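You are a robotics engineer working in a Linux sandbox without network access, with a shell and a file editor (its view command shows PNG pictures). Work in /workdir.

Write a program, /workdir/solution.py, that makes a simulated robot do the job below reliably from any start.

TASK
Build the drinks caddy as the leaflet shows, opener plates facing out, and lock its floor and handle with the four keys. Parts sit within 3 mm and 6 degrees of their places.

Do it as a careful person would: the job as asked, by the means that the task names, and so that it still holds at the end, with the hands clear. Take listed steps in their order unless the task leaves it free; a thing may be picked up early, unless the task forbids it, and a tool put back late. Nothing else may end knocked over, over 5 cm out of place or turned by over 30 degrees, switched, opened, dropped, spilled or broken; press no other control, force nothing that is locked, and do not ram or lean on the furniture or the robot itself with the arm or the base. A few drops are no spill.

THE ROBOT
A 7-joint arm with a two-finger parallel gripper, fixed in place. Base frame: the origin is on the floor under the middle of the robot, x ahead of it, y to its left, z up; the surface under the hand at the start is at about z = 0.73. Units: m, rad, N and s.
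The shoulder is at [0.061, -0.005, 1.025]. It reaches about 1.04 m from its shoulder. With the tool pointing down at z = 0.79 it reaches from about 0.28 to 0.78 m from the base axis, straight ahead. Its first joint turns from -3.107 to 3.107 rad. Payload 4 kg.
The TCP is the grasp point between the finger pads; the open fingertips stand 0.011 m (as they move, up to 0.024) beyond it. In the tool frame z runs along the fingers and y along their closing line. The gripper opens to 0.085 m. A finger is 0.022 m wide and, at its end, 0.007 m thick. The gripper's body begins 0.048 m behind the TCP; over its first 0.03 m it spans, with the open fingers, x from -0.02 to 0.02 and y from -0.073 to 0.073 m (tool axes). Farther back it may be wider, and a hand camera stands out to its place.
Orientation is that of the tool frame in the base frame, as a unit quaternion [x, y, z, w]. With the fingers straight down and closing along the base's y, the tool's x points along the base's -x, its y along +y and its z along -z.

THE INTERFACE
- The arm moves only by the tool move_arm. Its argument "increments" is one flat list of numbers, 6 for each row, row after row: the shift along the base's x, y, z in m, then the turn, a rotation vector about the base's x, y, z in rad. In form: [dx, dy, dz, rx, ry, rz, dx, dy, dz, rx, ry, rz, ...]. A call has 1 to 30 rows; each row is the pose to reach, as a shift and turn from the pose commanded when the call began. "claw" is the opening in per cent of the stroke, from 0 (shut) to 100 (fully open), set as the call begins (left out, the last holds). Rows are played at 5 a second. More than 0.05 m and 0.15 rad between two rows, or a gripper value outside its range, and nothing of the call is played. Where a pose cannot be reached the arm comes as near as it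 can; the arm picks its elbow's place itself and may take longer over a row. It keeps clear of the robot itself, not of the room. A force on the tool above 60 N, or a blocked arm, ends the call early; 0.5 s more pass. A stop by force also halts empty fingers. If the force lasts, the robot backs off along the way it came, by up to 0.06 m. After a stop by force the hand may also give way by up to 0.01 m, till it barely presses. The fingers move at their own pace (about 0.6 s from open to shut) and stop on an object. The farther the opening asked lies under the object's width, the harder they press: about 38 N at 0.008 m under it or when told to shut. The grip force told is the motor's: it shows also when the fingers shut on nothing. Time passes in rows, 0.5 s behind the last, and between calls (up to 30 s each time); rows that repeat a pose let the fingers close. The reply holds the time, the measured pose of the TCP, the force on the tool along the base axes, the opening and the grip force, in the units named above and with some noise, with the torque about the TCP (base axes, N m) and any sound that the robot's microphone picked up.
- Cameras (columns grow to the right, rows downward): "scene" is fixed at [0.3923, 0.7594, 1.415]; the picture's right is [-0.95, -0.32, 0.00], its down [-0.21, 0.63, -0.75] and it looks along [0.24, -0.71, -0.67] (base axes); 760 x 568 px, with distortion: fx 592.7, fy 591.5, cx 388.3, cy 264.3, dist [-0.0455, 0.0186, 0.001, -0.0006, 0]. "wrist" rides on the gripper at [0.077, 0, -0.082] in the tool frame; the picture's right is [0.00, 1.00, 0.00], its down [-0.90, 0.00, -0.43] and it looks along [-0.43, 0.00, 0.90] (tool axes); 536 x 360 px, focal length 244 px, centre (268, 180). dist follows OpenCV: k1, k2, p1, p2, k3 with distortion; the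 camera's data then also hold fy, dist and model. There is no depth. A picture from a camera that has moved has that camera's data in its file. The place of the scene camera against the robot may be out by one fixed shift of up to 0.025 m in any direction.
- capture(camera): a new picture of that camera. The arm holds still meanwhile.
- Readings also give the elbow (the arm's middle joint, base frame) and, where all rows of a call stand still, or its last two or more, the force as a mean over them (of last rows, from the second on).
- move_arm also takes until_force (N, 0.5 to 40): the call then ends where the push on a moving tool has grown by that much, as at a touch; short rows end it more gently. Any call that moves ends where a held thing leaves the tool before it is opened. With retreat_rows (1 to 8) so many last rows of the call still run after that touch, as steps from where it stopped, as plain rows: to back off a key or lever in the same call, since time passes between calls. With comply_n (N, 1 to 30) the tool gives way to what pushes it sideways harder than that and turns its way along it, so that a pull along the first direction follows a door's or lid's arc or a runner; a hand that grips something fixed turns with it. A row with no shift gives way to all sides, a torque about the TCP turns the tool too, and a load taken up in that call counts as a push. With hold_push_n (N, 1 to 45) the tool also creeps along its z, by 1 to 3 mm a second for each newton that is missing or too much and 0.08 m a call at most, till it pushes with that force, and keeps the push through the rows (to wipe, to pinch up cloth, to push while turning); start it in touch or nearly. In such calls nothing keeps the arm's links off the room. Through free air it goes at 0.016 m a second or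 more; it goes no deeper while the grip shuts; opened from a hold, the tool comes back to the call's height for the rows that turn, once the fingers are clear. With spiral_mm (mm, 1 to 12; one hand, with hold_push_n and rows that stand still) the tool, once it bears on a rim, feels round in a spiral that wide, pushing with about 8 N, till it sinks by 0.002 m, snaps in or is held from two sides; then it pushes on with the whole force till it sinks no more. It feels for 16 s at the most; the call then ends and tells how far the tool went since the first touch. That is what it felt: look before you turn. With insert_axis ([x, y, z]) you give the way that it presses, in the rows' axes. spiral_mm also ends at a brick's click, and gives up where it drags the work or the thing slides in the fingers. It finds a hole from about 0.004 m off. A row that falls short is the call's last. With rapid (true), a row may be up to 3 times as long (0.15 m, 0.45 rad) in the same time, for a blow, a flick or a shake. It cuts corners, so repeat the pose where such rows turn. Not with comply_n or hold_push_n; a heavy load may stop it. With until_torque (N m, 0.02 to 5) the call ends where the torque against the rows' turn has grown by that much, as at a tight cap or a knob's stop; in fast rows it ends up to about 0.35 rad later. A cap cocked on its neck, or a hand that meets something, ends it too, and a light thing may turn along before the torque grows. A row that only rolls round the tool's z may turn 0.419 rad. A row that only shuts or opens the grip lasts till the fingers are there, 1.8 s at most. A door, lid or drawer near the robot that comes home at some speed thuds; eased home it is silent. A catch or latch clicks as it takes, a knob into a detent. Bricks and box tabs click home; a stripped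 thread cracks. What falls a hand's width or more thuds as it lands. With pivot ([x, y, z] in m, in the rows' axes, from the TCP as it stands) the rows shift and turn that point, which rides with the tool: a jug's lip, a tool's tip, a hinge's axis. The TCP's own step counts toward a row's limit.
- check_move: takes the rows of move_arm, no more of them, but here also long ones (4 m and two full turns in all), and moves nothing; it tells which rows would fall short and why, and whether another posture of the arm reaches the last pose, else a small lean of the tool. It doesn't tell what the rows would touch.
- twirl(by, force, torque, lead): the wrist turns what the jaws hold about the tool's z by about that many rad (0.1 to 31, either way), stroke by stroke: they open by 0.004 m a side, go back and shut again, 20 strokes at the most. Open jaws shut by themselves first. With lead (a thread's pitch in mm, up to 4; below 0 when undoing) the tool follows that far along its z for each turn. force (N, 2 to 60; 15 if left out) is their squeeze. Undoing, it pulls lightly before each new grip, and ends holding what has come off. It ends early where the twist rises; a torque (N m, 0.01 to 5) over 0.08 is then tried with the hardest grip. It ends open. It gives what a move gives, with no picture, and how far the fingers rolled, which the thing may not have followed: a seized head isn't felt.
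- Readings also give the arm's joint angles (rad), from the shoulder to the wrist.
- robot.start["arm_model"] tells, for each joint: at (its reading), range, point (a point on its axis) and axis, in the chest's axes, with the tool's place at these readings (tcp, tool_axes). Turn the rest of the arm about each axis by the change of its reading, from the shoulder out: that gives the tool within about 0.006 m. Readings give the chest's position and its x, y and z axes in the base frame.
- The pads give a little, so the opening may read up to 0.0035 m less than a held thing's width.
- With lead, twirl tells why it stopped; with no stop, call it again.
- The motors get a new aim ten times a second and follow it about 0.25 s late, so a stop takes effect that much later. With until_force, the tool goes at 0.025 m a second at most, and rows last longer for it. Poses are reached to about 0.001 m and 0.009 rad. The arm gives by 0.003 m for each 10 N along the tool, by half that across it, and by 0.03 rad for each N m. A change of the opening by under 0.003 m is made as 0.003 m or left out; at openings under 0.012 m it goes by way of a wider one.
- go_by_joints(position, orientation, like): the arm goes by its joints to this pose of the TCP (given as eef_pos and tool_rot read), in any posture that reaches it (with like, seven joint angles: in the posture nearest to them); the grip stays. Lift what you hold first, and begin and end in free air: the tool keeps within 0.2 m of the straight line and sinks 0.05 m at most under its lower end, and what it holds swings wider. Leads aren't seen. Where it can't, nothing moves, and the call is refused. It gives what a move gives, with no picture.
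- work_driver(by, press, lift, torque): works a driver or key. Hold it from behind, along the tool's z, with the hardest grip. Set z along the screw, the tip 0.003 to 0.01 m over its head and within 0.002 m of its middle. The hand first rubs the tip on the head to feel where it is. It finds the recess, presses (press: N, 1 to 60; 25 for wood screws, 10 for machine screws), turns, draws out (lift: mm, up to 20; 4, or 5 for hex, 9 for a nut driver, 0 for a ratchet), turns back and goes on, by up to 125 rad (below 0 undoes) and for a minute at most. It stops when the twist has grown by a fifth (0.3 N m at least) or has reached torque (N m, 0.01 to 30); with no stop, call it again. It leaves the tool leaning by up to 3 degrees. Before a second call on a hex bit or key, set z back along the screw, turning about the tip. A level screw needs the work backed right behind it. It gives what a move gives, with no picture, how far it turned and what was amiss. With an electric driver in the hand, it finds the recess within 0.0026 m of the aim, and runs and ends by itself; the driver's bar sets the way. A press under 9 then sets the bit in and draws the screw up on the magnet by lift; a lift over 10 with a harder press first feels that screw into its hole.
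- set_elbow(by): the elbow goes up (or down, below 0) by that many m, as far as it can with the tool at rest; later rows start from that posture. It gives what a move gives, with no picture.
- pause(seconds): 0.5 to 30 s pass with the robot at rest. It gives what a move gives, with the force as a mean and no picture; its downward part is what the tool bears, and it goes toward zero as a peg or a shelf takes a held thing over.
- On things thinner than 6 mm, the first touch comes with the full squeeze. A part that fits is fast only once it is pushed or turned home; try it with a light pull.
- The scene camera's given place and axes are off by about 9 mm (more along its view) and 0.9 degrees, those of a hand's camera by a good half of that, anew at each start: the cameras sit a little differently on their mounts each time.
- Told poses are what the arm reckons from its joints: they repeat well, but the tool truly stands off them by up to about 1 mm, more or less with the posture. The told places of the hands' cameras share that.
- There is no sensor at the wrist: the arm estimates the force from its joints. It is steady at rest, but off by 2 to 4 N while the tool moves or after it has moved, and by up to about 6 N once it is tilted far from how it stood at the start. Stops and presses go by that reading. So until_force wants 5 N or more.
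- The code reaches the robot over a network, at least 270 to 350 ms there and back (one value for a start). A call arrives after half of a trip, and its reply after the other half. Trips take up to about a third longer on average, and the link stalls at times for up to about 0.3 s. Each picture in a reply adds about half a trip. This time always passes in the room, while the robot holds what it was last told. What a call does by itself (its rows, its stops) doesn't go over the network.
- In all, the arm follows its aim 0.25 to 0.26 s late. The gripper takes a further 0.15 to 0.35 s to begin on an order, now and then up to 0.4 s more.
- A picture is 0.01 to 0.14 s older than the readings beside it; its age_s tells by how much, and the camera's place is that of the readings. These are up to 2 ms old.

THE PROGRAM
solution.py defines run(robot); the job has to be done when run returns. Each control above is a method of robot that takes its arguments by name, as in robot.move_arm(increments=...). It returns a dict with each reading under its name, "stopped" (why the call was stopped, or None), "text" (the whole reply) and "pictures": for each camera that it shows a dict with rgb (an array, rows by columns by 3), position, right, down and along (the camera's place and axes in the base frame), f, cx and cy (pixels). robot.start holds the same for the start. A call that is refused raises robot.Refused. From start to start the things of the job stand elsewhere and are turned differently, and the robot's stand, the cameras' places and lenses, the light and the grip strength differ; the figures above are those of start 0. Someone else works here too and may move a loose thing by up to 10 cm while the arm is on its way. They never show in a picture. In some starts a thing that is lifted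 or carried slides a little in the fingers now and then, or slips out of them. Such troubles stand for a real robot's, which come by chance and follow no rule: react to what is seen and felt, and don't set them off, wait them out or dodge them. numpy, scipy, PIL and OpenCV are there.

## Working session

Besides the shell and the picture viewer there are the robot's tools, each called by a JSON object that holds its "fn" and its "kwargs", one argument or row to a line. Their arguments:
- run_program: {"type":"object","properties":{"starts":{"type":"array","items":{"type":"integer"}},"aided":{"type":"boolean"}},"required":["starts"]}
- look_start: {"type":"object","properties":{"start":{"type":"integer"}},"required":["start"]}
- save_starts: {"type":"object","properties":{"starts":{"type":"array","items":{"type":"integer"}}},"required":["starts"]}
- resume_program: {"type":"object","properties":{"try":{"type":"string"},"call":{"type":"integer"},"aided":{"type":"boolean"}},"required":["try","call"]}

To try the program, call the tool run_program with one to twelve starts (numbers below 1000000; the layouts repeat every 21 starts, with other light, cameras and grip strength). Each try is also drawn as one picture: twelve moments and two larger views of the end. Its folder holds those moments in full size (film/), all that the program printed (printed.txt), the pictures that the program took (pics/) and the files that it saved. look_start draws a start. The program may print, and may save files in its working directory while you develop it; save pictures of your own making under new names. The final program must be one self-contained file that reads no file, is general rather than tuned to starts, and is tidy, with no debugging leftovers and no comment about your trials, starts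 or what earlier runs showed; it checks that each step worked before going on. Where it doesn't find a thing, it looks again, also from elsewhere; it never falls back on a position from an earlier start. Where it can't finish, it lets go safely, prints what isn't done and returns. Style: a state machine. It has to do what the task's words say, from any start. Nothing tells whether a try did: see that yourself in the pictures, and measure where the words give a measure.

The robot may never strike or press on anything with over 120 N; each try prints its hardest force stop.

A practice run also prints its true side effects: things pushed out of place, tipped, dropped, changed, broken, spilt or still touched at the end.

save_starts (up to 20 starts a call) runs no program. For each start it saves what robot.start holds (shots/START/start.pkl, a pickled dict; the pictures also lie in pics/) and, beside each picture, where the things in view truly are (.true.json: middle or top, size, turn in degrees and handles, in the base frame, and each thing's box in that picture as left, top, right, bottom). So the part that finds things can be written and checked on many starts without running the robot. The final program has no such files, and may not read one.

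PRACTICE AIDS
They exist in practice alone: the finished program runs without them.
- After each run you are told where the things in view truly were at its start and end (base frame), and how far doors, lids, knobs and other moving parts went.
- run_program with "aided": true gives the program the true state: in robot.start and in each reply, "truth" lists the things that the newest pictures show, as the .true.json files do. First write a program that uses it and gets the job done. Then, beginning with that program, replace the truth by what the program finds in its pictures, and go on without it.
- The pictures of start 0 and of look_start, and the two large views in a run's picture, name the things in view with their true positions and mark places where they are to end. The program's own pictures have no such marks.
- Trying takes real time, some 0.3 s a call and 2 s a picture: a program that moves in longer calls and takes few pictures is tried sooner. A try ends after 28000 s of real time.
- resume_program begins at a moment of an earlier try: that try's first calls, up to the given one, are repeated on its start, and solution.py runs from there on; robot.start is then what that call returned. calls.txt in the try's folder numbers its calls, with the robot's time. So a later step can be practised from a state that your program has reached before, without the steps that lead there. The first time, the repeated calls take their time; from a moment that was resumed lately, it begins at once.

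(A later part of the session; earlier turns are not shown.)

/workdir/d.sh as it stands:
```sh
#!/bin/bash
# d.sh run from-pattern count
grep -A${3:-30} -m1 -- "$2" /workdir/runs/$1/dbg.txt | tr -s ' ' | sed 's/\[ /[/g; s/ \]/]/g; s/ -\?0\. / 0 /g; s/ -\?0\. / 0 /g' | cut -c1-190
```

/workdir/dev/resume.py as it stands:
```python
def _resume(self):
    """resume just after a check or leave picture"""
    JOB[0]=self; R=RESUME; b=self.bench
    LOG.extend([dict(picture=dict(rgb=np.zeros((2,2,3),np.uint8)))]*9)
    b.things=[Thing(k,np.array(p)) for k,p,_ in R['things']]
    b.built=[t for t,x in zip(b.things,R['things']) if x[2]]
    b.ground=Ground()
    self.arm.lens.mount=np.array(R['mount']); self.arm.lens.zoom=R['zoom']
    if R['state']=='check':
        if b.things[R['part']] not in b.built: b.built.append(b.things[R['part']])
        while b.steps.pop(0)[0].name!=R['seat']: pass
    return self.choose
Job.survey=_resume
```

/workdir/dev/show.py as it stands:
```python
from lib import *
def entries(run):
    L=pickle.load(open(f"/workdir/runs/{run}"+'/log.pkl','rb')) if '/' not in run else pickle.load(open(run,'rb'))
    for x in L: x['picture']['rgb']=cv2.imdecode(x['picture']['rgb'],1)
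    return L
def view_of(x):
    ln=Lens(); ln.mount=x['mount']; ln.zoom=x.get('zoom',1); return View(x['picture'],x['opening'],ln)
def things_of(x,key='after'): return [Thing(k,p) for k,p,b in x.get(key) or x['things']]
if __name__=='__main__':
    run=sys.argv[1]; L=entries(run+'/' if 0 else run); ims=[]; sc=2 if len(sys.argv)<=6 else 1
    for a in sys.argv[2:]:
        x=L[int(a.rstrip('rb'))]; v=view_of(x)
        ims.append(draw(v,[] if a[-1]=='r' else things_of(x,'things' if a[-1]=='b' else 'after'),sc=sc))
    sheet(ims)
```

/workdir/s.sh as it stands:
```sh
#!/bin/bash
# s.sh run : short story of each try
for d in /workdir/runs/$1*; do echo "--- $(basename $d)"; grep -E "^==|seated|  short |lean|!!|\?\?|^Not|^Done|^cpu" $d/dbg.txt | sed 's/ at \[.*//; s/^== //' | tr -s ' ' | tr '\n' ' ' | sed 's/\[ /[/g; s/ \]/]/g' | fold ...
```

```bash
cd /workdir && ./s.sh 019 | cut -c1-900; ./d.sh 019_start35 "enter_hole" 60 | grep -v "??.*\(side\|divider\|key\)" | cut -c1-170 | head -56
```

```text
--- 019_start35
left end: end  seated 0.91 0.91 145 [0.4 0.3 0.3 0.2 0.1 -0.1] right end: end  seated 0.91 0.9 147 [0.9 -1.2 0.8 -0.3 0.1 -0.1] left floor key: key  seated 0.93 0.96 30 [-0.3 -0.3 -1.1 -0.3 -0.4 0.1] right floor key: key  seated 0.87 0.91 44 [-0.3 0.6 -0.3 -0.1 1.1 -0.1] far side: side  seated 0.92 0.81 157 [0.6 5.1 10.7 2.7 0.1 -0.1] near side: side  seated 0.98 0.98 130 [0.5 0.8 -2. -0. 0.1 0.6] cross divider: cross divider  seated 0.99 0.99 165 [-0.2 -0.1 0.5 -0.2 0.3 0.] short divider: short divider  seated 0.97 0.97 70 [-0.2 0.4 -0.5 0. -0.1 -0.2] handle's first end: handle  gone 9.5 lean -0.6  short 77.7  short 36.7  ?? caddy floor is 16 mm off the model: [0.546, 0.244, 0.742] yaw 85.0 tilt 0  ?? caddy end is 20 mm off the model: [0.553, 0.325, 0.836] yaw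 85.0 tilt 2  ?? caddy side is 20 mm off the model: [0.618, 0.24, 0.791] yaw -5.0 tilt 1  ?? cross divider is 19 mm off the model
55, 0.753] yaw 86.0 tilt 2  short 18.0  ?? caddy floor is 18 mm off the model: [0.546, 0.277, 0.742] yaw 87.0 tilt 0  ?? caddy end is 22 mm off the model: [0.551, 0.358, 0.836] yaw 86.0 tilt 2  ?? caddy side is 21 mm off the model: [0.618, 0.275, 0.791] yaw -3.0 tilt 1  ?? cross divider is 21 mm off the model: [0.547, 0.28, 0.803] yaw 86.0 tilt 1  ?? caddy end is 23 mm off the model: [0.542, 0.205, 0.837] yaw -94.0 tilt 4  ?? caddy side is 20 mm off the model: [0.475, 0.284, 0.791] yaw -3.0 tilt 1  ?? short divider is 21 mm off the model: [0.547, 0.28, 0.803] yaw -4.0 tilt 1  ?? tusk key is 18 mm off the model: [0.541, 0.185, 0.755] yaw -94.0 tilt 4  ?? tusk key is 19 mm off the model: [0.552, 0.37, 0.753] yaw 86.0 tilt 2  short 16.2  ?? caddy floor is 17 mm off the model: [0.545, 0.291, 0.742] yaw 87.0 tilt 0  ?? caddy end is 22 mm off the model: [0.549, 0.372, 0.836] yaw 87.0 tilt 2  ?
 divider is 21 mm off the model: [0.546, 0.308, 0.804] yaw -3.0 tilt 2  ?? tusk key is 17 mm off the model: [0.542, 0.212, 0.754] yaw -93.0 tilt 4  ?? tusk key is 17 mm off the model: [0.55, 0.397, 0.753] yaw 88.0 tilt 2  ?? end rack is 22 mm off the model: [0.556, 0.496, 0.743] yaw -82.0 tilt 0  short 13.8  ?? caddy floor is 17 mm off the model: [0.546, 0.318, 0.742] yaw 88.0 tilt 0  ?? caddy end is 21 mm off the model: [0.55, 0.399, 0.836] yaw 88.0 tilt 2  ?? caddy side is 20 mm off the model: [0.618, 0.318, 0.792] yaw -2.0 tilt 1  ?? cross divider is 20 mm off the model: [0.547, 0.321, 0.804] yaw 87.0 tilt 2  ?? caddy end is 22 mm off the model: [0.543, 0.246, 0.836] yaw -93.0 tilt 4  ?? caddy side is 19 mm off the model: [0.475, 0.324, 0.792] yaw -3.0 tilt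 2  ?? short divider is 20 mm off the model: [0.547, 0.321, 0.804] yaw -3.0 tilt 2  ?? tusk key is 17 mm off the model: [0.542, 0.
24, 0.836] yaw 88.0 tilt 2  ?? caddy side is 19 mm off the model: [0.62, 0.343, 0.792] yaw -2.0 tilt 2  ?? cross divider is 19 mm off the model: [0.548, 0.347, 0.804] yaw 87.0 tilt 2  ?? caddy end is 21 mm off the model: [0.544, 0.272, 0.837] yaw -93.0 tilt 4  ?? caddy side is 18 mm off the model: [0.476, 0.349, 0.792] yaw -2.0 tilt 2  ?? short divider is 19 mm off the model: [0.548, 0.347, 0.804] yaw -3.0 tilt 2  ?? tusk key is 16 mm off the model: [0.544, 0.251, 0.754] yaw -93.0 tilt 4  ?? tusk key is 16 mm off the model: [0.551, 0.436, 0.753] yaw 88.0 tilt 2  ?? end rack is 55 mm off the model: [0.559, 0.529, 0.743] yaw -90.0 tilt 0  short 12.5 !! trouble in thread : the handle binds in the first end Not done: the handle binds in the first end cpu 18 
--- 019_start58
handle's spot on the table: handle key's spot on the table: key left end: end  seated 0.89 0.9 165 [-0.2 1.9 2. 0.6 0.2 0.1] right end: end  seated 0.9 0.91 139 [1.6 0.3 1.7 -0.2 0.2 0.1] left floor key: key  seated 0.9 0.92 44 [0.7 -0.3 0.4 0.3 0.1 0.3] right floor key: key !! retry the right floor key does not go in !! retry the right floor key does not go in !! retry the key keeps sliding in the fingers !! retry the right floor key does not go in !! retry the key keeps sliding in the fingers !! retry the right floor key does not go in !! trouble in insert : the right floor key does not go in Not done: the right floor key does not go in cpu 7 
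--- 019_start64
left end: end  seated 0.89 0.89 161 [0.7 0.2 0.3 0.1 0.4 -0.1] right end: end  seated 0.89 0.9 163 [1.3 -0.4 0.7 -0.3 -0.3 -0.4] left floor key: key  seated 0.8 0.79 51 [-0.7 -0.2 -0. 0.1 1. -0.] right floor key: key !! trouble in carry : the arm did not get to its pose (stopped in row 5: the held thing left the tool; the commanded pose is now the measured one) Not done: the arm did not get to its pose (stopped in row 5: the held thing left the tool; the commanded pose is now the measured one) cpu 5 
--- 019_start67
key's spot on the table: key key's spot on the table: key left end: end  seated 0.87 0.89 155 [0.1 -0.1 0.3 0. 0.1 -0.2] right end: end  seated 0.9 0.9 156 [0.4 -1.3 1.1 -0.4 0.2 -0.2] left floor key: key  seated 0.8 0.86 31 [-2.3 -0.4 -1.8 0.2 -0.3 -0.1] right floor key: key  seated 0.94 0.93 50 [-0.9 -0.3 0.3 0.2 1.4 0.1] far side: side  seated 0.88 0.87 140 [0.1 -0.6 -1.3 0.2 0.2 -0.4] near side: side  ?? caddy end is 6 mm off the model: [0.556, 0.162, 0.836] yaw -92.0 tilt 2  ?? caddy side is 6 mm off the model: [0.488, 0.246, 0.859] yaw -2.0 tilt 7 !! retry the near side does not go in  ?? caddy side is 26 mm off the model: [0.488, 0.241, 0.881] yaw -2.0 tilt 34 !! retry the side keeps sliding in the fingers  ?? caddy end is 6 mm off the model: [0.562, 0.327, 0.836] yaw 88.0 tilt 4  ?? caddy side is 12 mm off the model: [0.489, 0.249, 0.856] yaw -2.0 tilt 9 !! trouble in insert : th
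--- 019_start72
key's spot on the table: key floor's site: floor  ?? caddy floor is 47 mm off the model: [0.575, 0.134, 0.742] yaw -90.0 tilt 0 !! trouble in approach : the floor is not where it was Not done: the floor is not where it was cpu 1 
--- 019_start76
handle's spot on the table: handle  ?? caddy handle is 59 mm off the model: [0.73, -0.021, 0.739] yaw -83.0 tilt 0 !! trouble in approach : the handle is not where it was Not done: the handle is not where it was cpu 1 
 enter_hole
 [233] 432s move 30 [0.87 6.23 0.69 0 0 0.] u10 -> [0.5195, -0.0107, 0.9303] R[-0.2 0 -0.1] F[2.0, 0.1, 0.1] T[0.23, 0.42, 0.07] w26.0 el1.33 
 [234] 438s move 29 [0.48 7.69 -0.7 0.03 -0.01 0.03] u10 -> [0.5195, -0.003, 0.9296] R[-0.1 -0.1 -0.] F[2.4, -0.7, 0.7] T[0.07, 0.55, 0.18] w26.0 el1.33 
 [235] picture 61
 slid? 0.98 0.98 [-0.18 -0.25 0.13 -0.01 -0.15 0.05]
 refit_hold handle x1 score 0.98 n203 off [-0.14 -0.25 0.09 0 -0.15 0.05]
 hole 0.96 236 [0.33 0.2 -0.64 0.08 -0.2 0.16]
 gone 9.5 lean -0.6
 thread
 [236] 445s move 24 [4.23 39.78 0 0 0 0.] u12 -> [0.5235, 0.0368, 0.9293] R[0.1 0 0.2] F[0.5, -1.7, -1.0] T[0.4, 0.17, -0.12] w26.0 el1.33 
 [237] picture 62
 slid? 0.83 0.92 [-0.35 -0.06 0.33 0 1.13 0.05]
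 refit_hold handle x1 score 0.83 n155 off [0. -0.1 0 0 0.01 0.07]
 hole 0.95 313 [-0.52 0.06 -0.6 0.07 1.83 -0.18]
 short 77.7
 [238] 451s move 24 [4.35 39.76 0 0 0 0.] u12 -> [0.528, 0.0772, 0.9292] R[-0.1 0 0.2] F[1.5, -0.9, -1.5] T[0.32, 0.23, -0.03] w26.0 el1.33 
 [239] picture 63
 slid? 0.92 0.93 [0.09 0 -0.13 -0.01 -0.11 0.01]
 refit_hold handle x1 score 0.92 n183 off [0.01 -0.02 0.01 -0.01 -0.02 0.01]
 hole 0.94 284 [0.04 0.32 -0.69 0.08 1.64 -0.06]
 short 36.7
 [240] 458s move 24 [4.03 36.5 0 0 0 0.] u12 -> [0.5328, 0.1119, 0.9299] R[-0.3 0.2 -0.1] F[0.9, -3.6, -1.3] T[-0.04, 0.22, 0.02] w26.0 el1.34 
 ?? caddy floor is 16 mm off the model: [0.546, 0.244, 0.742] yaw 85.0 tilt 0
 ?? caddy end is 20 mm off the model: [0.553, 0.325, 0.836] yaw 85.0 tilt 2
 ?? caddy end is 21 mm off the model: [0.54, 0.172, 0.837] yaw -95.0 tilt 4
 [241] picture 64
 slid? 0.83 0.84 [0.21 0.04 -0.45 -0.01 -0.29 -0.02]
 refit_hold handle x1 score 0.83 n193 off [0.01 0.04 0.01 -0.01 -0.02 -0.02]
 hole 0.9 251 [12.69 -1.57 -0.24 -0.11 3.64 1.34]
 short 20.4
 [242] 463s move 16 [1.77 20.37 0 0 0 0.] u12 -> [0.5341, 0.1328, 0.9295] R[0.1 -0.1 -0.1] F[0.6, -3.1, 0.7] T[-0.16, 0.37, -0.15] w26.0 el1.34 
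 ?? caddy floor is 21 mm off the model: [0.546, 0.262, 0.742] yaw 86.0 tilt 0
 ?? caddy end is 25 mm off the model: [0.552, 0.343, 0.836] yaw 86.0 tilt 2
 ?? caddy end is 26 mm off the model: [0.541, 0.19, 0.837] yaw -94.0 tilt 4
 [243] picture 65
 slid? 0.84 0.86 [0.27 -0.04 -0.4 -0.01 -0.28 0.02]
 refit_hold handle x1 score 0.84 n197 off [0.05 -0.03 0.02 -0.01 -0.02 0.02]
 hole 0.9 248 [18.04 0.57 -0.38 -0.05 3.82 0.64]
 short 18.0
 [244] 468s move 16 [1.35 17.94 0 0 0 0.] u12 -> [0.5354, 0.1499, 0.93] R[-0.2 0.1 0.1] F[1.2, -3.1, -2.7] T[-0.11, 0.4, 0.01] w26.0 el1.34 
 ?? caddy floor is 18 mm off the model: [0.546, 0.277, 0.742] yaw 87.0 tilt 0
 ?? caddy end is 22 mm off the model: [0.551, 0.358, 0.836] yaw 86.0 tilt 2
 ?? caddy end is 23 mm off the model: [0.542, 0.205, 0.837] yaw -94.0 tilt 4
```

```bash
cd /workdir && cat > s.sh <<'E'
#!/bin/bash
# s.sh run : short story of each try
for d in /workdir/runs/$1*; do echo "--- $(basename $d)"; grep -E "^==|  short |lean|!!|^Not|^Done|^cpu|^>>" $d/dbg.txt | sed 's/: [a-z ]* at \[.*/;/; s/^== //; s/.s spot on the table/-park/' | tr -s ' ' | tr '\n' ' ' | sed 's/\[ /[/g; s/ \]/]/g' | cut -c1-${2:-1100}; echo; done
E
cd dev; python show.py 019_start35 61r 63r 64r 67r
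```

```text
(no output)
```

View /workdir/pics/a.png

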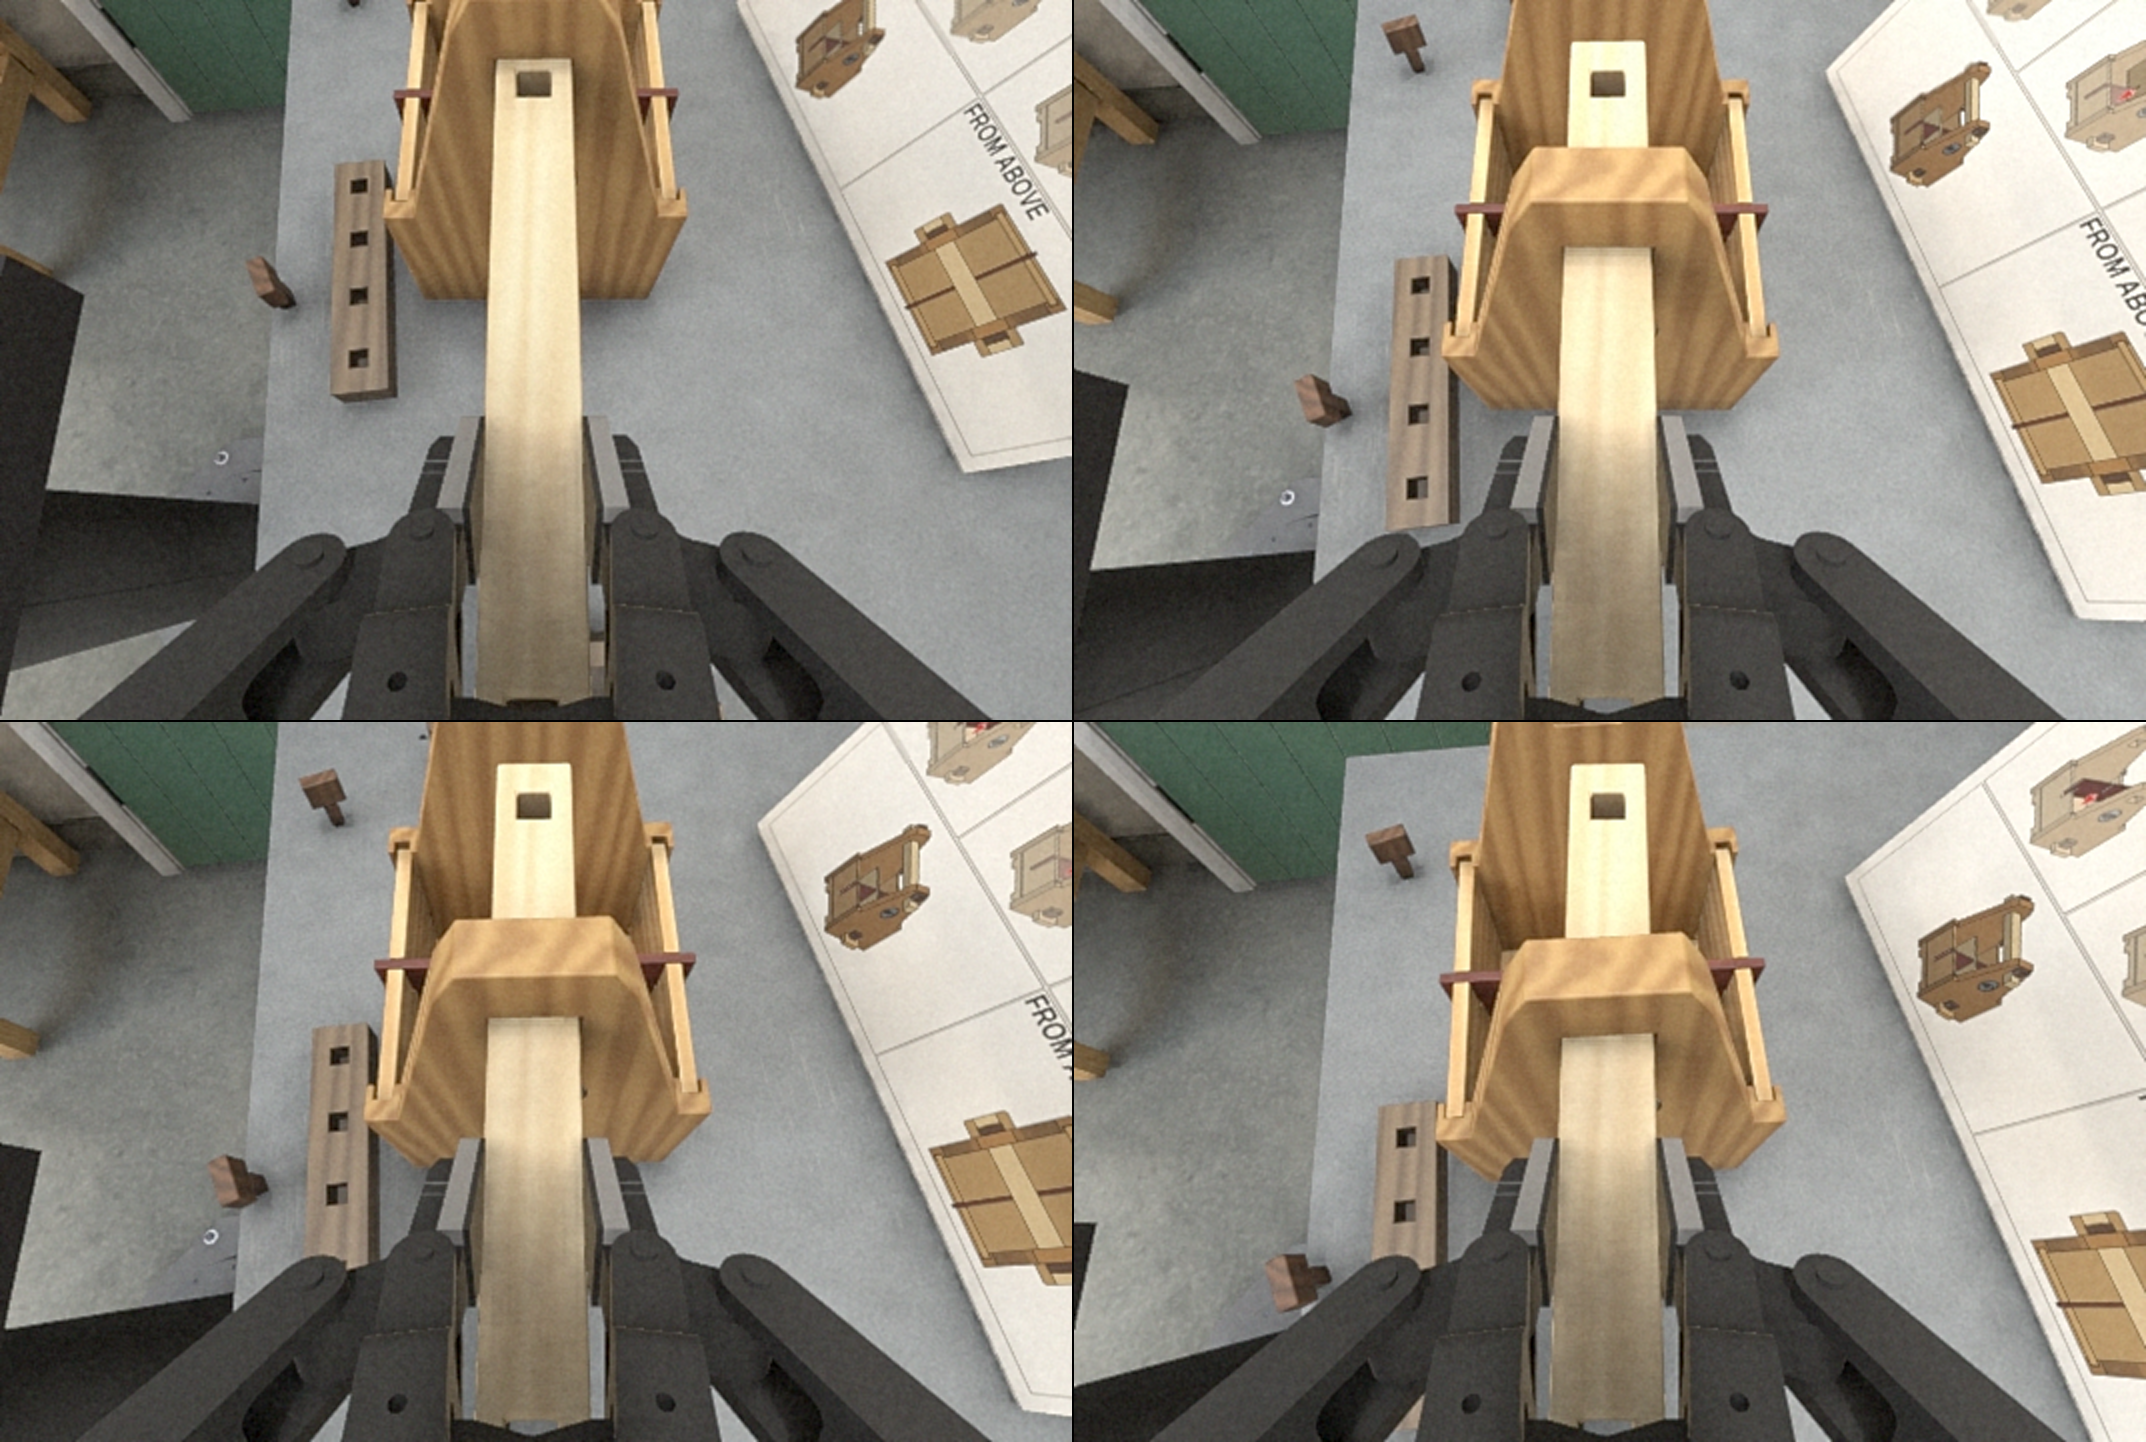

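```bash
cd /workdir && ./d.sh 019_start58 "== right floor key" 62 | cut -c1-165 | grep -v "slid?"
```

```text
== right floor key: key at [0.397, -0.222, 0.73] merit 5.9 grip [16.64 0 49.77] z [-0.45 0 -0.89]
 [124] 201s move 4 [0.61 0.47 160.74 -0.06 -0.03 0.09] -> [0.5275, 0.1715, 0.979] R[0.2 -0.1 0.1] F[-0.9, -0.5, -0.6] T[0.34, -0.06, 0.01] w37.3 el1.34 
 [125] 202s move 1 [0. 0 0 0 0 0.] c49 -> [0.5275, 0.1714, 0.9791] R[-0.2 0.1 -0.1] F[-1.0, -0.4, -1.0] T[0.3, -0.08, 0.02] w42.1 el1.34 
 [126] 206s move 9 [-115.95 -385.9 0.23 -0.04 0.18 -59.05] -> [0.4122, -0.2129, 0.9789] R[0. 0 -59.2] F[-2.2, -0.1, -1.5] T[0.31, -0.12, 0.11] w42.1 el1.39 
 [127] 207s move 4 [-0.15 -0.39 -159.74 0.02 0.06 0.07] -> [0.4125, -0.2138, 0.8193] R[-0. 0.1 -0.] F[-1.3, -1.9, 0.7] T[0.63, 0.08, -0.19] w42.1 el1.33 
 [128] picture 34
 refit key x1 score 0.95 n74 off [-0.8 0.14 0.03 0 0 -0.14]
 [129] 210s move 1 [-0.99 -0.4 0.14 0 0 0.] -> [0.4102, -0.2148, 0.8193] R[0. -0.1 0.] F[-0.2, -0.6, 0.6] T[0.53, 0.09, -0.12] w42.1 el1.33 
 take
 [130] 212s move 8 [0. 0 -40. 0 0 0.] u12 -> [0.4105, -0.2152, 0.7792] R[0.1 0.1 -0.] F[-1.1, -0.8, -0.1] T[0.7, 0.05, -0.03] w42.1 el1.31 
 [131] 214s move 1 [0. 0 0 0 0 0.] c0 -> [0.4112, -0.2149, 0.7789] R[0.3 0 0.1] F[1.5, 0.8, 2.2] T[0.28, 0.22, 0.1] w28.1 el1.31 
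 lift
 [132] 215s move 3 [0. 0 35. 0 0 -0.] -> [0.4102, -0.2149, 0.8146] R[0. 0 0.] F[-1.1, -1.4, -2.7] T[0.48, 0.2, -0.05] w28.1 el1.33 
 carry
 [133] 217s move 2 [-0.32 -0.1 44.67 0.21 -0.03 -0.03] -> [0.4108, -0.2153, 0.8594] R[0. 0 0.] F[-0.4, -0.6, -1.3] T[0.58, 0.31, -0.15] w28.1 el1.35 
 [134] 221s move 18 [103.54 141.04 -0.06 -0.09 0.3 -121.] -> [0.5137, -0.0741, 0.8581] R[0. 0.3 -121.1] F[-1.9, -2.0, -0.2] T[0.62, -0.36, -0.11] w28.1 el1.35 
 [135] picture 35
 refit_hold key x1 score 0.98 n64 off [-1.85 0.05 -0.67 -0.02 -0.22 0.]
 [136] 223s move 2 [0.01 -1.77 -40.31 -0.23 0 0.02] -> [0.5142, -0.0762, 0.8182] R[0. 0 -0.1] F[-1.5, -2.3, 1.3] T[0.41, -0.21, 0.09] w28.1 el1.33 
 align
 [137] picture 36
 refit_hold key x1 score 0.98 n64 off [-0. 0.05 -0.03 -0.02 -0.01 0.]
 refit floor x4 score 0.86 n195 off [0.49 1.67 -0.3 0 0 1.43]
 [138] 225s move 1 [1.85 15.07 -11.92 -0.09 -0.01 1.47] -> [0.5154, -0.061, 0.8058] R[-0.4 -0.2 1.8] F[0.1, -1.7, 1.6] T[0.39, 0.0, 0.17] w28.1 el1.33 
 [139] 226s move 1 [-0.03 0.09 0.23 0 0 0.] -> [0.5158, -0.0608, 0.8073] R[0. 0 -0.2] F[-1.2, -1.9, 0.1] T[0.56, -0.23, 0.05] w28.1 el1.33 
 [140] picture 37
 refit_hold key x1 score 0.94 n64 off [0. -0.05 0 0.01 -0.01 0.]
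 refit floor x4 score 0.86 n222 off [-2.18 -2.18 0.55 0 0 -1.18]
 [141] 227s move 1 [-0.09 -2.2 -0.24 0.02 0.13 -1.23] -> [0.5155, -0.0631, 0.8071] R[0.1 0 -1.] F[0.2, -0.1, -1.1] T[0.3, 0.06, 0.14] w28.1 el1.33 
 [142] 228s move 1 [-0.1 0.01 -0.18 0 0 0.] -> [0.5153, -0.0632, 0.8062] R[0. 0 0.] F[-0.8, 0.7, -0.2] T[0.12, -0.04, 0.29] w28.1 el1.33 
 insert
 [143] 231s move 15 [0. 0 -29. 0 0 0.] u15 -> [0.5154, -0.0631, 0.8028] R[0.3 0.1 0.1] F[-0.7, 0.2, 1.6] T[0.07, -0.11, 0.22] w28.1 el1.32 stopped in row 8: the forc
 gone [3.64] of 22.5
!! retry the right floor key does not go in
 [144] 232s move 1 [0.03 0.03 3.63 -0.27 0.06 -0.2] -> [0.5156, -0.0632, 0.806] R[-0.3 0.5 -0.5] F[-1.5, -0.7, 0.2] T[0.26, -0.08, -0.2] w28.1 el1.33 
 align
 [145] picture 38
 refit_hold key x1 score 0.89 n64 off [-0.01 0.05 -0.02 -0.02 0 -0.]
 refit floor x4 score 0.86 n218 off [0.09 -0.14 0.49 0 0 -0.06]
 [146] 233s move 1 [0.49 0.25 0.24 0 0 0.] -> [0.5156, -0.0631, 0.8058] R[0. 0 0.] F[-1.5, -0.8, 0.3] T[0.28, -0.09, -0.2] w28.1 el1.32 
 insert
 [147] 240s move 30 [0. 0 -15. 0 0 0.] u15 -> [0.516, -0.0626, 0.8016] R[0.1 -0.3 0.2] F[-1.3, -2.7, 3.1] T[0.53, -0.03, 0.02] w28.1 el1.32 stopped in row 30: the fo
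!! retry the right floor key does not go in
 [148] 241s move 1 [-0.14 -0.33 4.71 -0.06 0.1 -0.04] -> [0.5157, -0.0638, 0.8063] R[-0.3 0.3 -0.] F[-1.4, 0.4, -1.3] T[0.12, -0.25, -0.01] w28.1 el1.33 
 align
 [149] picture 39
 refit_hold key x1 score 0.86 n65 off [1.32 0.14 -2.14 -0.06 3.24 0.]
 refit floor x4 score 0.86 n215 off [0.03 0.21 0.51 0 0 0.27]
!! retry the key keeps sliding in the fingers
 reseat
 [150] 243s move 1 [-0.04 -0.96 21.78 -0.21 0.28 0.1] -> [0.5155, -0.0633, 0.8279] R[-0.2 0.3 -0.] F[-0.6, -2.5, -1.6] T[0.72, -0.17, -0.09] w28.1 el1.34 
 [151] 244s move 2 [-10.37 -40.85 0.06 3.52 -0.96 -6.95] -> [0.5053, -0.1052, 0.8275] R[3.5 -1.1 -7.1] F[-1.6, -0.7, 0.2] T[0.38, -0.08, -0.03] w28.1 el1.33 
 [152] picture 40
 refit_hold key x1 score 0.94 n64 off [-0.03 -0.06 -0.07 -0.01 0 0.01]
 [153] 245s move 1 [-0.06 0.12 -19.89 0.01 -0.02 0.07] -> [0.5055, -0.1051, 0.808] R[-0. 0 0.1] F[-0.4, -1.1, -0.1] T[0.28, -0.04, 0.14] w28.1 el1.32 
 [154] 249s move 24 [0. 0 -38. 0 0 0.] u7 -> [0.5054, -0.1043, 0.7771] R[0. 0 0.] F[0.7, -1.7, 2.5] T[0.28, 0.02, 0.31] w28.1 el1.31 stopped in row 16: the force on 
 [155] 251s move 1 [0. 0 0 0 0 0.] c43 -> [0.5053, -0.1043, 0.777] R[0. 0 0.] F[0.6, -1.6, 1.8] T[0.26, 0.03, 0.3] w37.3 el1.30 
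```

```bash
cd /workdir && ./d.sh 019_start67 "== near side" 75 | cut -c1-165 | tail -58; grep "truth floor" runs/019_start67/dbg.txt
```

```text
 refit_hold side x1 score 0.94 n134 off [0.11 -0.03 -0.05 0.12 0.1 -0.09]
 [188] 336s move 4 [0.03 -0.11 -119.87 -0.05 -0.02 -0.06] -> [0.4866, 0.2631, 0.9223] R[0.1 0.1 0.] F[0.3, 1.2, 0.3] T[-0.15, 0.03, -0.04] w8.1 el1.23 
 align
 [189] picture 47
 slid? 0.94 0.97 [0.18 -0.07 -1.03 0.03 0.03 0.08]
 refit_hold side x1 score 0.94 n135 off [-0.02 -0.05 -0.09 0.02 0.03 0.08]
 refit floor x6 score 0.89 n634 off [0.03 -0.84 -0.09 0 -0.03 0.12]
 [190] 338s move 1 [0.99 -0.17 -16.02 -0.04 0.02 0.21] -> [0.4883, 0.2623, 0.9061] R[-0.1 0.1 0.3] F[0.0, 3.1, -0.2] T[-0.32, -0.01, 0.07] w8.1 el1.23 
 [191] 339s move 1 [-0.17 0.19 0.1 0 0 -0.] -> [0.4881, 0.2628, 0.9059] R[-0.1 0.1 -0.] F[0.5, 2.3, -0.1] T[-0.23, 0.16, 0.01] w8.1 el1.23 
 [192] picture 48
 slid? 0.93 0.97 [0.21 -0.03 -0.97 0.01 0.06 0.]
 refit_hold side x1 score 0.93 n135 off [0.01 0 -0.08 0.02 0.05 0.01]
 refit floor x6 score 0.90 n629 off [0.05 -0.03 0.02 0 -0.01 0.02]
 [193] 341s move 1 [0. 0.05 0.08 0 0 -0.] -> [0.4881, 0.2628, 0.906] R[0. 0 0.] F[0.5, 2.4, -0.1] T[-0.25, 0.16, 0.01] w8.1 el1.23 
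 insert
 [194] 348s move 30 [0. 0 -15. 0 0 0.] u15 -> [0.4882, 0.2636, 0.8926] R[-0.3 0 0.2] F[0.6, 2.9, 3.2] T[-0.51, 0.09, -0.03] w8.1 el1.22 
 ?? caddy end is 6 mm off the model: [0.556, 0.162, 0.836] yaw -92.0 tilt 2
 ?? caddy side is 6 mm off the model: [0.488, 0.246, 0.859] yaw -2.0 tilt 7
 [195] picture 49
 slid? 0.83 0.94 [0.72 -0.02 -0.66 0.03 -5.71 0.08]
 refit_hold side x1 score 0.83 n129 off [0.04 0 0.04 -0.11 -0.02 0.05]
 refit floor x6 score 0.88 n590 off [0.1 0.11 -0.01 0 0.01 0.01]
 gone [14.29 13.49] of 9
 [196] 352s move 18 [-0.06 -0.22 -68.4 0.11 -0.01 -0.06] u15 -> [0.4877, 0.2632, 0.8515] R[0.2 0.2 -0.2] F[-0.9, 1.7, 1.3] T[-0.25, 0.12, -0.22] w8.1 el1.20 stopped 
 gone [55.16 54.54] of 76.5
!! retry the near side does not go in
 [197] 354s move 7 [0.29 -0.34 54.76 0.21 -0.2 0.05] -> [0.4881, 0.2624, 0.9066] R[0.2 -0.2 0.1] F[0.2, 0.9, -1.0] T[0.13, 0.17, -0.15] w8.1 el1.23 
 align
 ?? caddy side is 26 mm off the model: [0.488, 0.241, 0.881] yaw -2.0 tilt 34
 [198] picture 50
 slid? 0.63 0.97 [3.61 0.1 2.03 0.02 -33.12 -0.02]
 refit_hold side x1 score 0.97 n131 off [3.61 0.1 2.03 0.02 -33.12 -0.02]
 refit floor x6 score 0.92 n623 off [-0.56 0.47 0.98 -0.01 -0.02 -0.43]
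!! retry the side keeps sliding in the fingers
 reseat
 [199] 358s move 5 [-0.21 -0.17 140.01 0.23 -0.26 0.09] -> [0.4876, 0.2628, 1.0466] R[0.7 -0.4 0.] F[0.4, 1.5, -0.4] T[-0.05, 0.33, -0.07] w8.1 el1.29 
 [200] 362s move 18 [33.4 -196. -0.07 17.68 -36.09 -121.59] -> [0.5207, 0.0661, 1.0464] R[17.6 -36.2 -121.6] F[0.4, 4.2, 2.0] T[-0.42, 0.31, -0.1] w8.1 el1.42 
 [201] picture 51
 slid? 0.98 0.99 [0.04 -0.02 -2.12 0 -2.47 0.05]
 refit_hold side x1 score 0.98 n131 off [0.13 0.02 -0.06 0 0.01 0.03]
 [202] 365s move 8 [0.05 0.25 -214.61 0.11 0.08 0.09] -> [0.5211, 0.067, 0.8316] R[0. 0.1 0.1] F[0.4, 4.1, 0.1] T[-0.66, 0.07, -0.5] w8.1 el1.33 
 [203] 370s move 24 [0. 0 -38. 0 0 0.] u7 -> [0.5213, 0.0672, 0.7985] R[-0.2 -0.3 -0.1] F[0.3, 3.4, 1.8] T[-0.37, 0.08, -0.06] w8.1 el1.30 stopped in row 22: the for
 [204] 372s move 1 [0. 0 0 0 0 0.] c20 -> [0.5214, 0.0672, 0.7985] R[0.3 0.4 0.] F[0.2, 2.7, 1.7] T[-0.29, 0.15, -0.04] w17.1 el1.30 
 [205] picture 52
 refit side x1 score 0.91 n189 off [-0.66 1.04 -0.94 0 0 0.2]
 [206] 374s move 5 [8.91 -7.98 3.98 20.64 26.5 0.06] -> [0.5303, 0.0589, 0.8027] R[21.1 26.2 0.3] F[1.0, 1.5, 0.6] T[-0.19, 0.25, -0.06] w17.1 el1.25 
 [207] 376s move 1 [0. 0 0 0 0 0.] c0 -> [0.5303, 0.0585, 0.802] R[-0.1 0.1 0.] F[-0.1, 1.7, 1.6] T[-0.18, 0.12, -0.02] w8.1 el1.25 
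 lift
 [208] 377s move 3 [0. 0 35. 0 0 -0.] -> [0.5308, 0.0583, 0.8378] R[-0. -0.1 -0.] F[0.1, 2.2, 1.4] T[-0.18, -0.15, -0.28] w8.1 el1.27 
 carry
 [209] 380s move 7 [0.39 -0.58 185.08 0.3 0.08 0.05] -> [0.5304, 0.0584, 1.023] R[0. 0 0.] F[-0.3, 0.5, 0.7] T[-0.12, 0.06, -0.16] w8.1 el1.34 
 [210] 384s move 17 [-43.21 204.82 -0.09 -0.5 -0.19 125.24] -> [0.4874, 0.2628, 1.022] R[-0.6 -0.1 125.2] F[0.0, 0.5, -0.6] T[-0.01, 0.01, -0.07] w8.1 el1.27 
 [211] picture 53
 slid? 0.92 0.97 [0.44 -0.04 -1.19 0.08 0.31 -0.1]
 refit_hold side x1 score 0.92 n136 off [0.11 0 -0.02 0.02 0.09 -0.08]
 [212] 386s move 4 [0.02 0.01 -99.81 -0.06 -0.01 -0.08] -> [0.4866, 0.2625, 0.9225] R[-0.2 -0.2 0.] F[0.1, 0.9, 1.1] T[-0.06, 0.09, 0.01] w8.1 el1.23 
 align
 [213] picture 54
  truth floor [0.559, 0.243, 0.742] -92.0 t0: end[78, 0, 0]/-0/t0 handle[-26, -132, 0]/-169/t0
  truth floor [0.559, 0.244, 0.742] -92.0 t0: end[77, 0, 0]/-0/t0 end[-78, 0, 0]/-180/t0 handle[-27, -132, 0]/-169/t0
  truth floor [0.559, 0.243, 0.742] -92.0 t0: end[78, 0, 0]/-0/t0 end[-77, 0, 0]/-180/t0 handle[-26, -132, 0]/-169/t0 key[92, -1, 2]/-180/t0
  truth floor [0.559, 0.243, 0.742] -92.0 t0: end[78, 0, 0]/-0/t0 end[-77, 0, 0]/-180/t0 handle[-26, -132, 0]/-169/t0 key[92, -1, 2]/-180/t0 key[-92, 1, 2]/-1/t0
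  truth floor [0.559, 0.243, 0.742] -92.0 t0: end[78, 0, 0]/-0/t0 side[2, -72, 24]/90/t0 end[-77, 0, 0]/-180/t0 handle[-26, -132, 0]/-169/t0 key[93, -1, 2]/-180/t0 key[-92, 1, 2]/-0/t0
```

```bash
cd /workdir; ls; wc -l src/*.py dev/*.py; cat build.py
```

```text
build.py
d.sh
dev
pics
runs
s.sh
shots
solution.py
src
src_old1
start0
tab.py
   329 src/a_geometry.py
   256 src/b_vision.py
   194 src/c_arm.py
   298 src/d_plan.py
    21 src/e_find.py
   495 src/f_job.py
    42 dev/cal0.py
    84 dev/debug.py
    42 dev/lib.py
    15 dev/m1.py
    20 dev/m2.py
   100 dev/mock.py
    10 dev/mont.py
    13 dev/resume.py
    14 dev/show.py
     9 dev/t1.py
    16 dev/t2.py
    22 dev/t3.py
    11 dev/t4.py
    10 dev/t_cal.py
    11 dev/t_cal2.py
    10 dev/t_gap.py
    18 dev/t_handle.py
    15 dev/t_map.py
    28 dev/t_plan.py
    12 dev/t_route.py
    37 dev/v0.py
     5 dev/v1.py
    27 dev/x1.py
    47 dev/x2.py
    52 dev/x3.py
    12 dev/x4.py
    11 dev/x5.py
    17 dev/x6.py
    43 dev/xbase.py
  2346 total
"""python build.py [final] [resume RUN PIC [done=N]] [extra.py ...]"""
import glob,sys,re,pickle,base64
s=''.join(open(f).read() for f in sorted(glob.glob('/workdir/src/*.py')))
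if 'final' not in sys.argv:
    body=s[s.index('# ------------------------------------------------------------ states'):s.index('\ndef run(')]
    s+='\nSTATES=%r\n'%re.findall(r'    def (\w+)\(self\)',body)+open('/workdir/dev/debug.py').read()
    if 'resume' in sys.argv:
        i=sys.argv.index('resume'); x=pickle.load(open(f'/workdir/runs/{sys.argv[i+1]}/log.pkl','rb'))[int(sys.argv[i+2])]
        d=dict(things=[(k,p.tolist(),b) for k,p,b in x.get('after') or x['things']],mount=x['mount'].tolist(),zoom=float(x['zoom']),part=x['part'],seat=x['seat'],state=x['state'])
        s+=f'RESUME={d!r}\n'+open('/workdir/dev/resume.py').read(); print('picture was call',x['call'],x['state'],x['seat'])
    for a in sys.argv[1:]:
        if a.endswith('.py'): s+=open(a).read()
open('/workdir/solution.py','w').write(s); compile(s,'solution.py','exec'); print(s.count('\n'),'lines')
```

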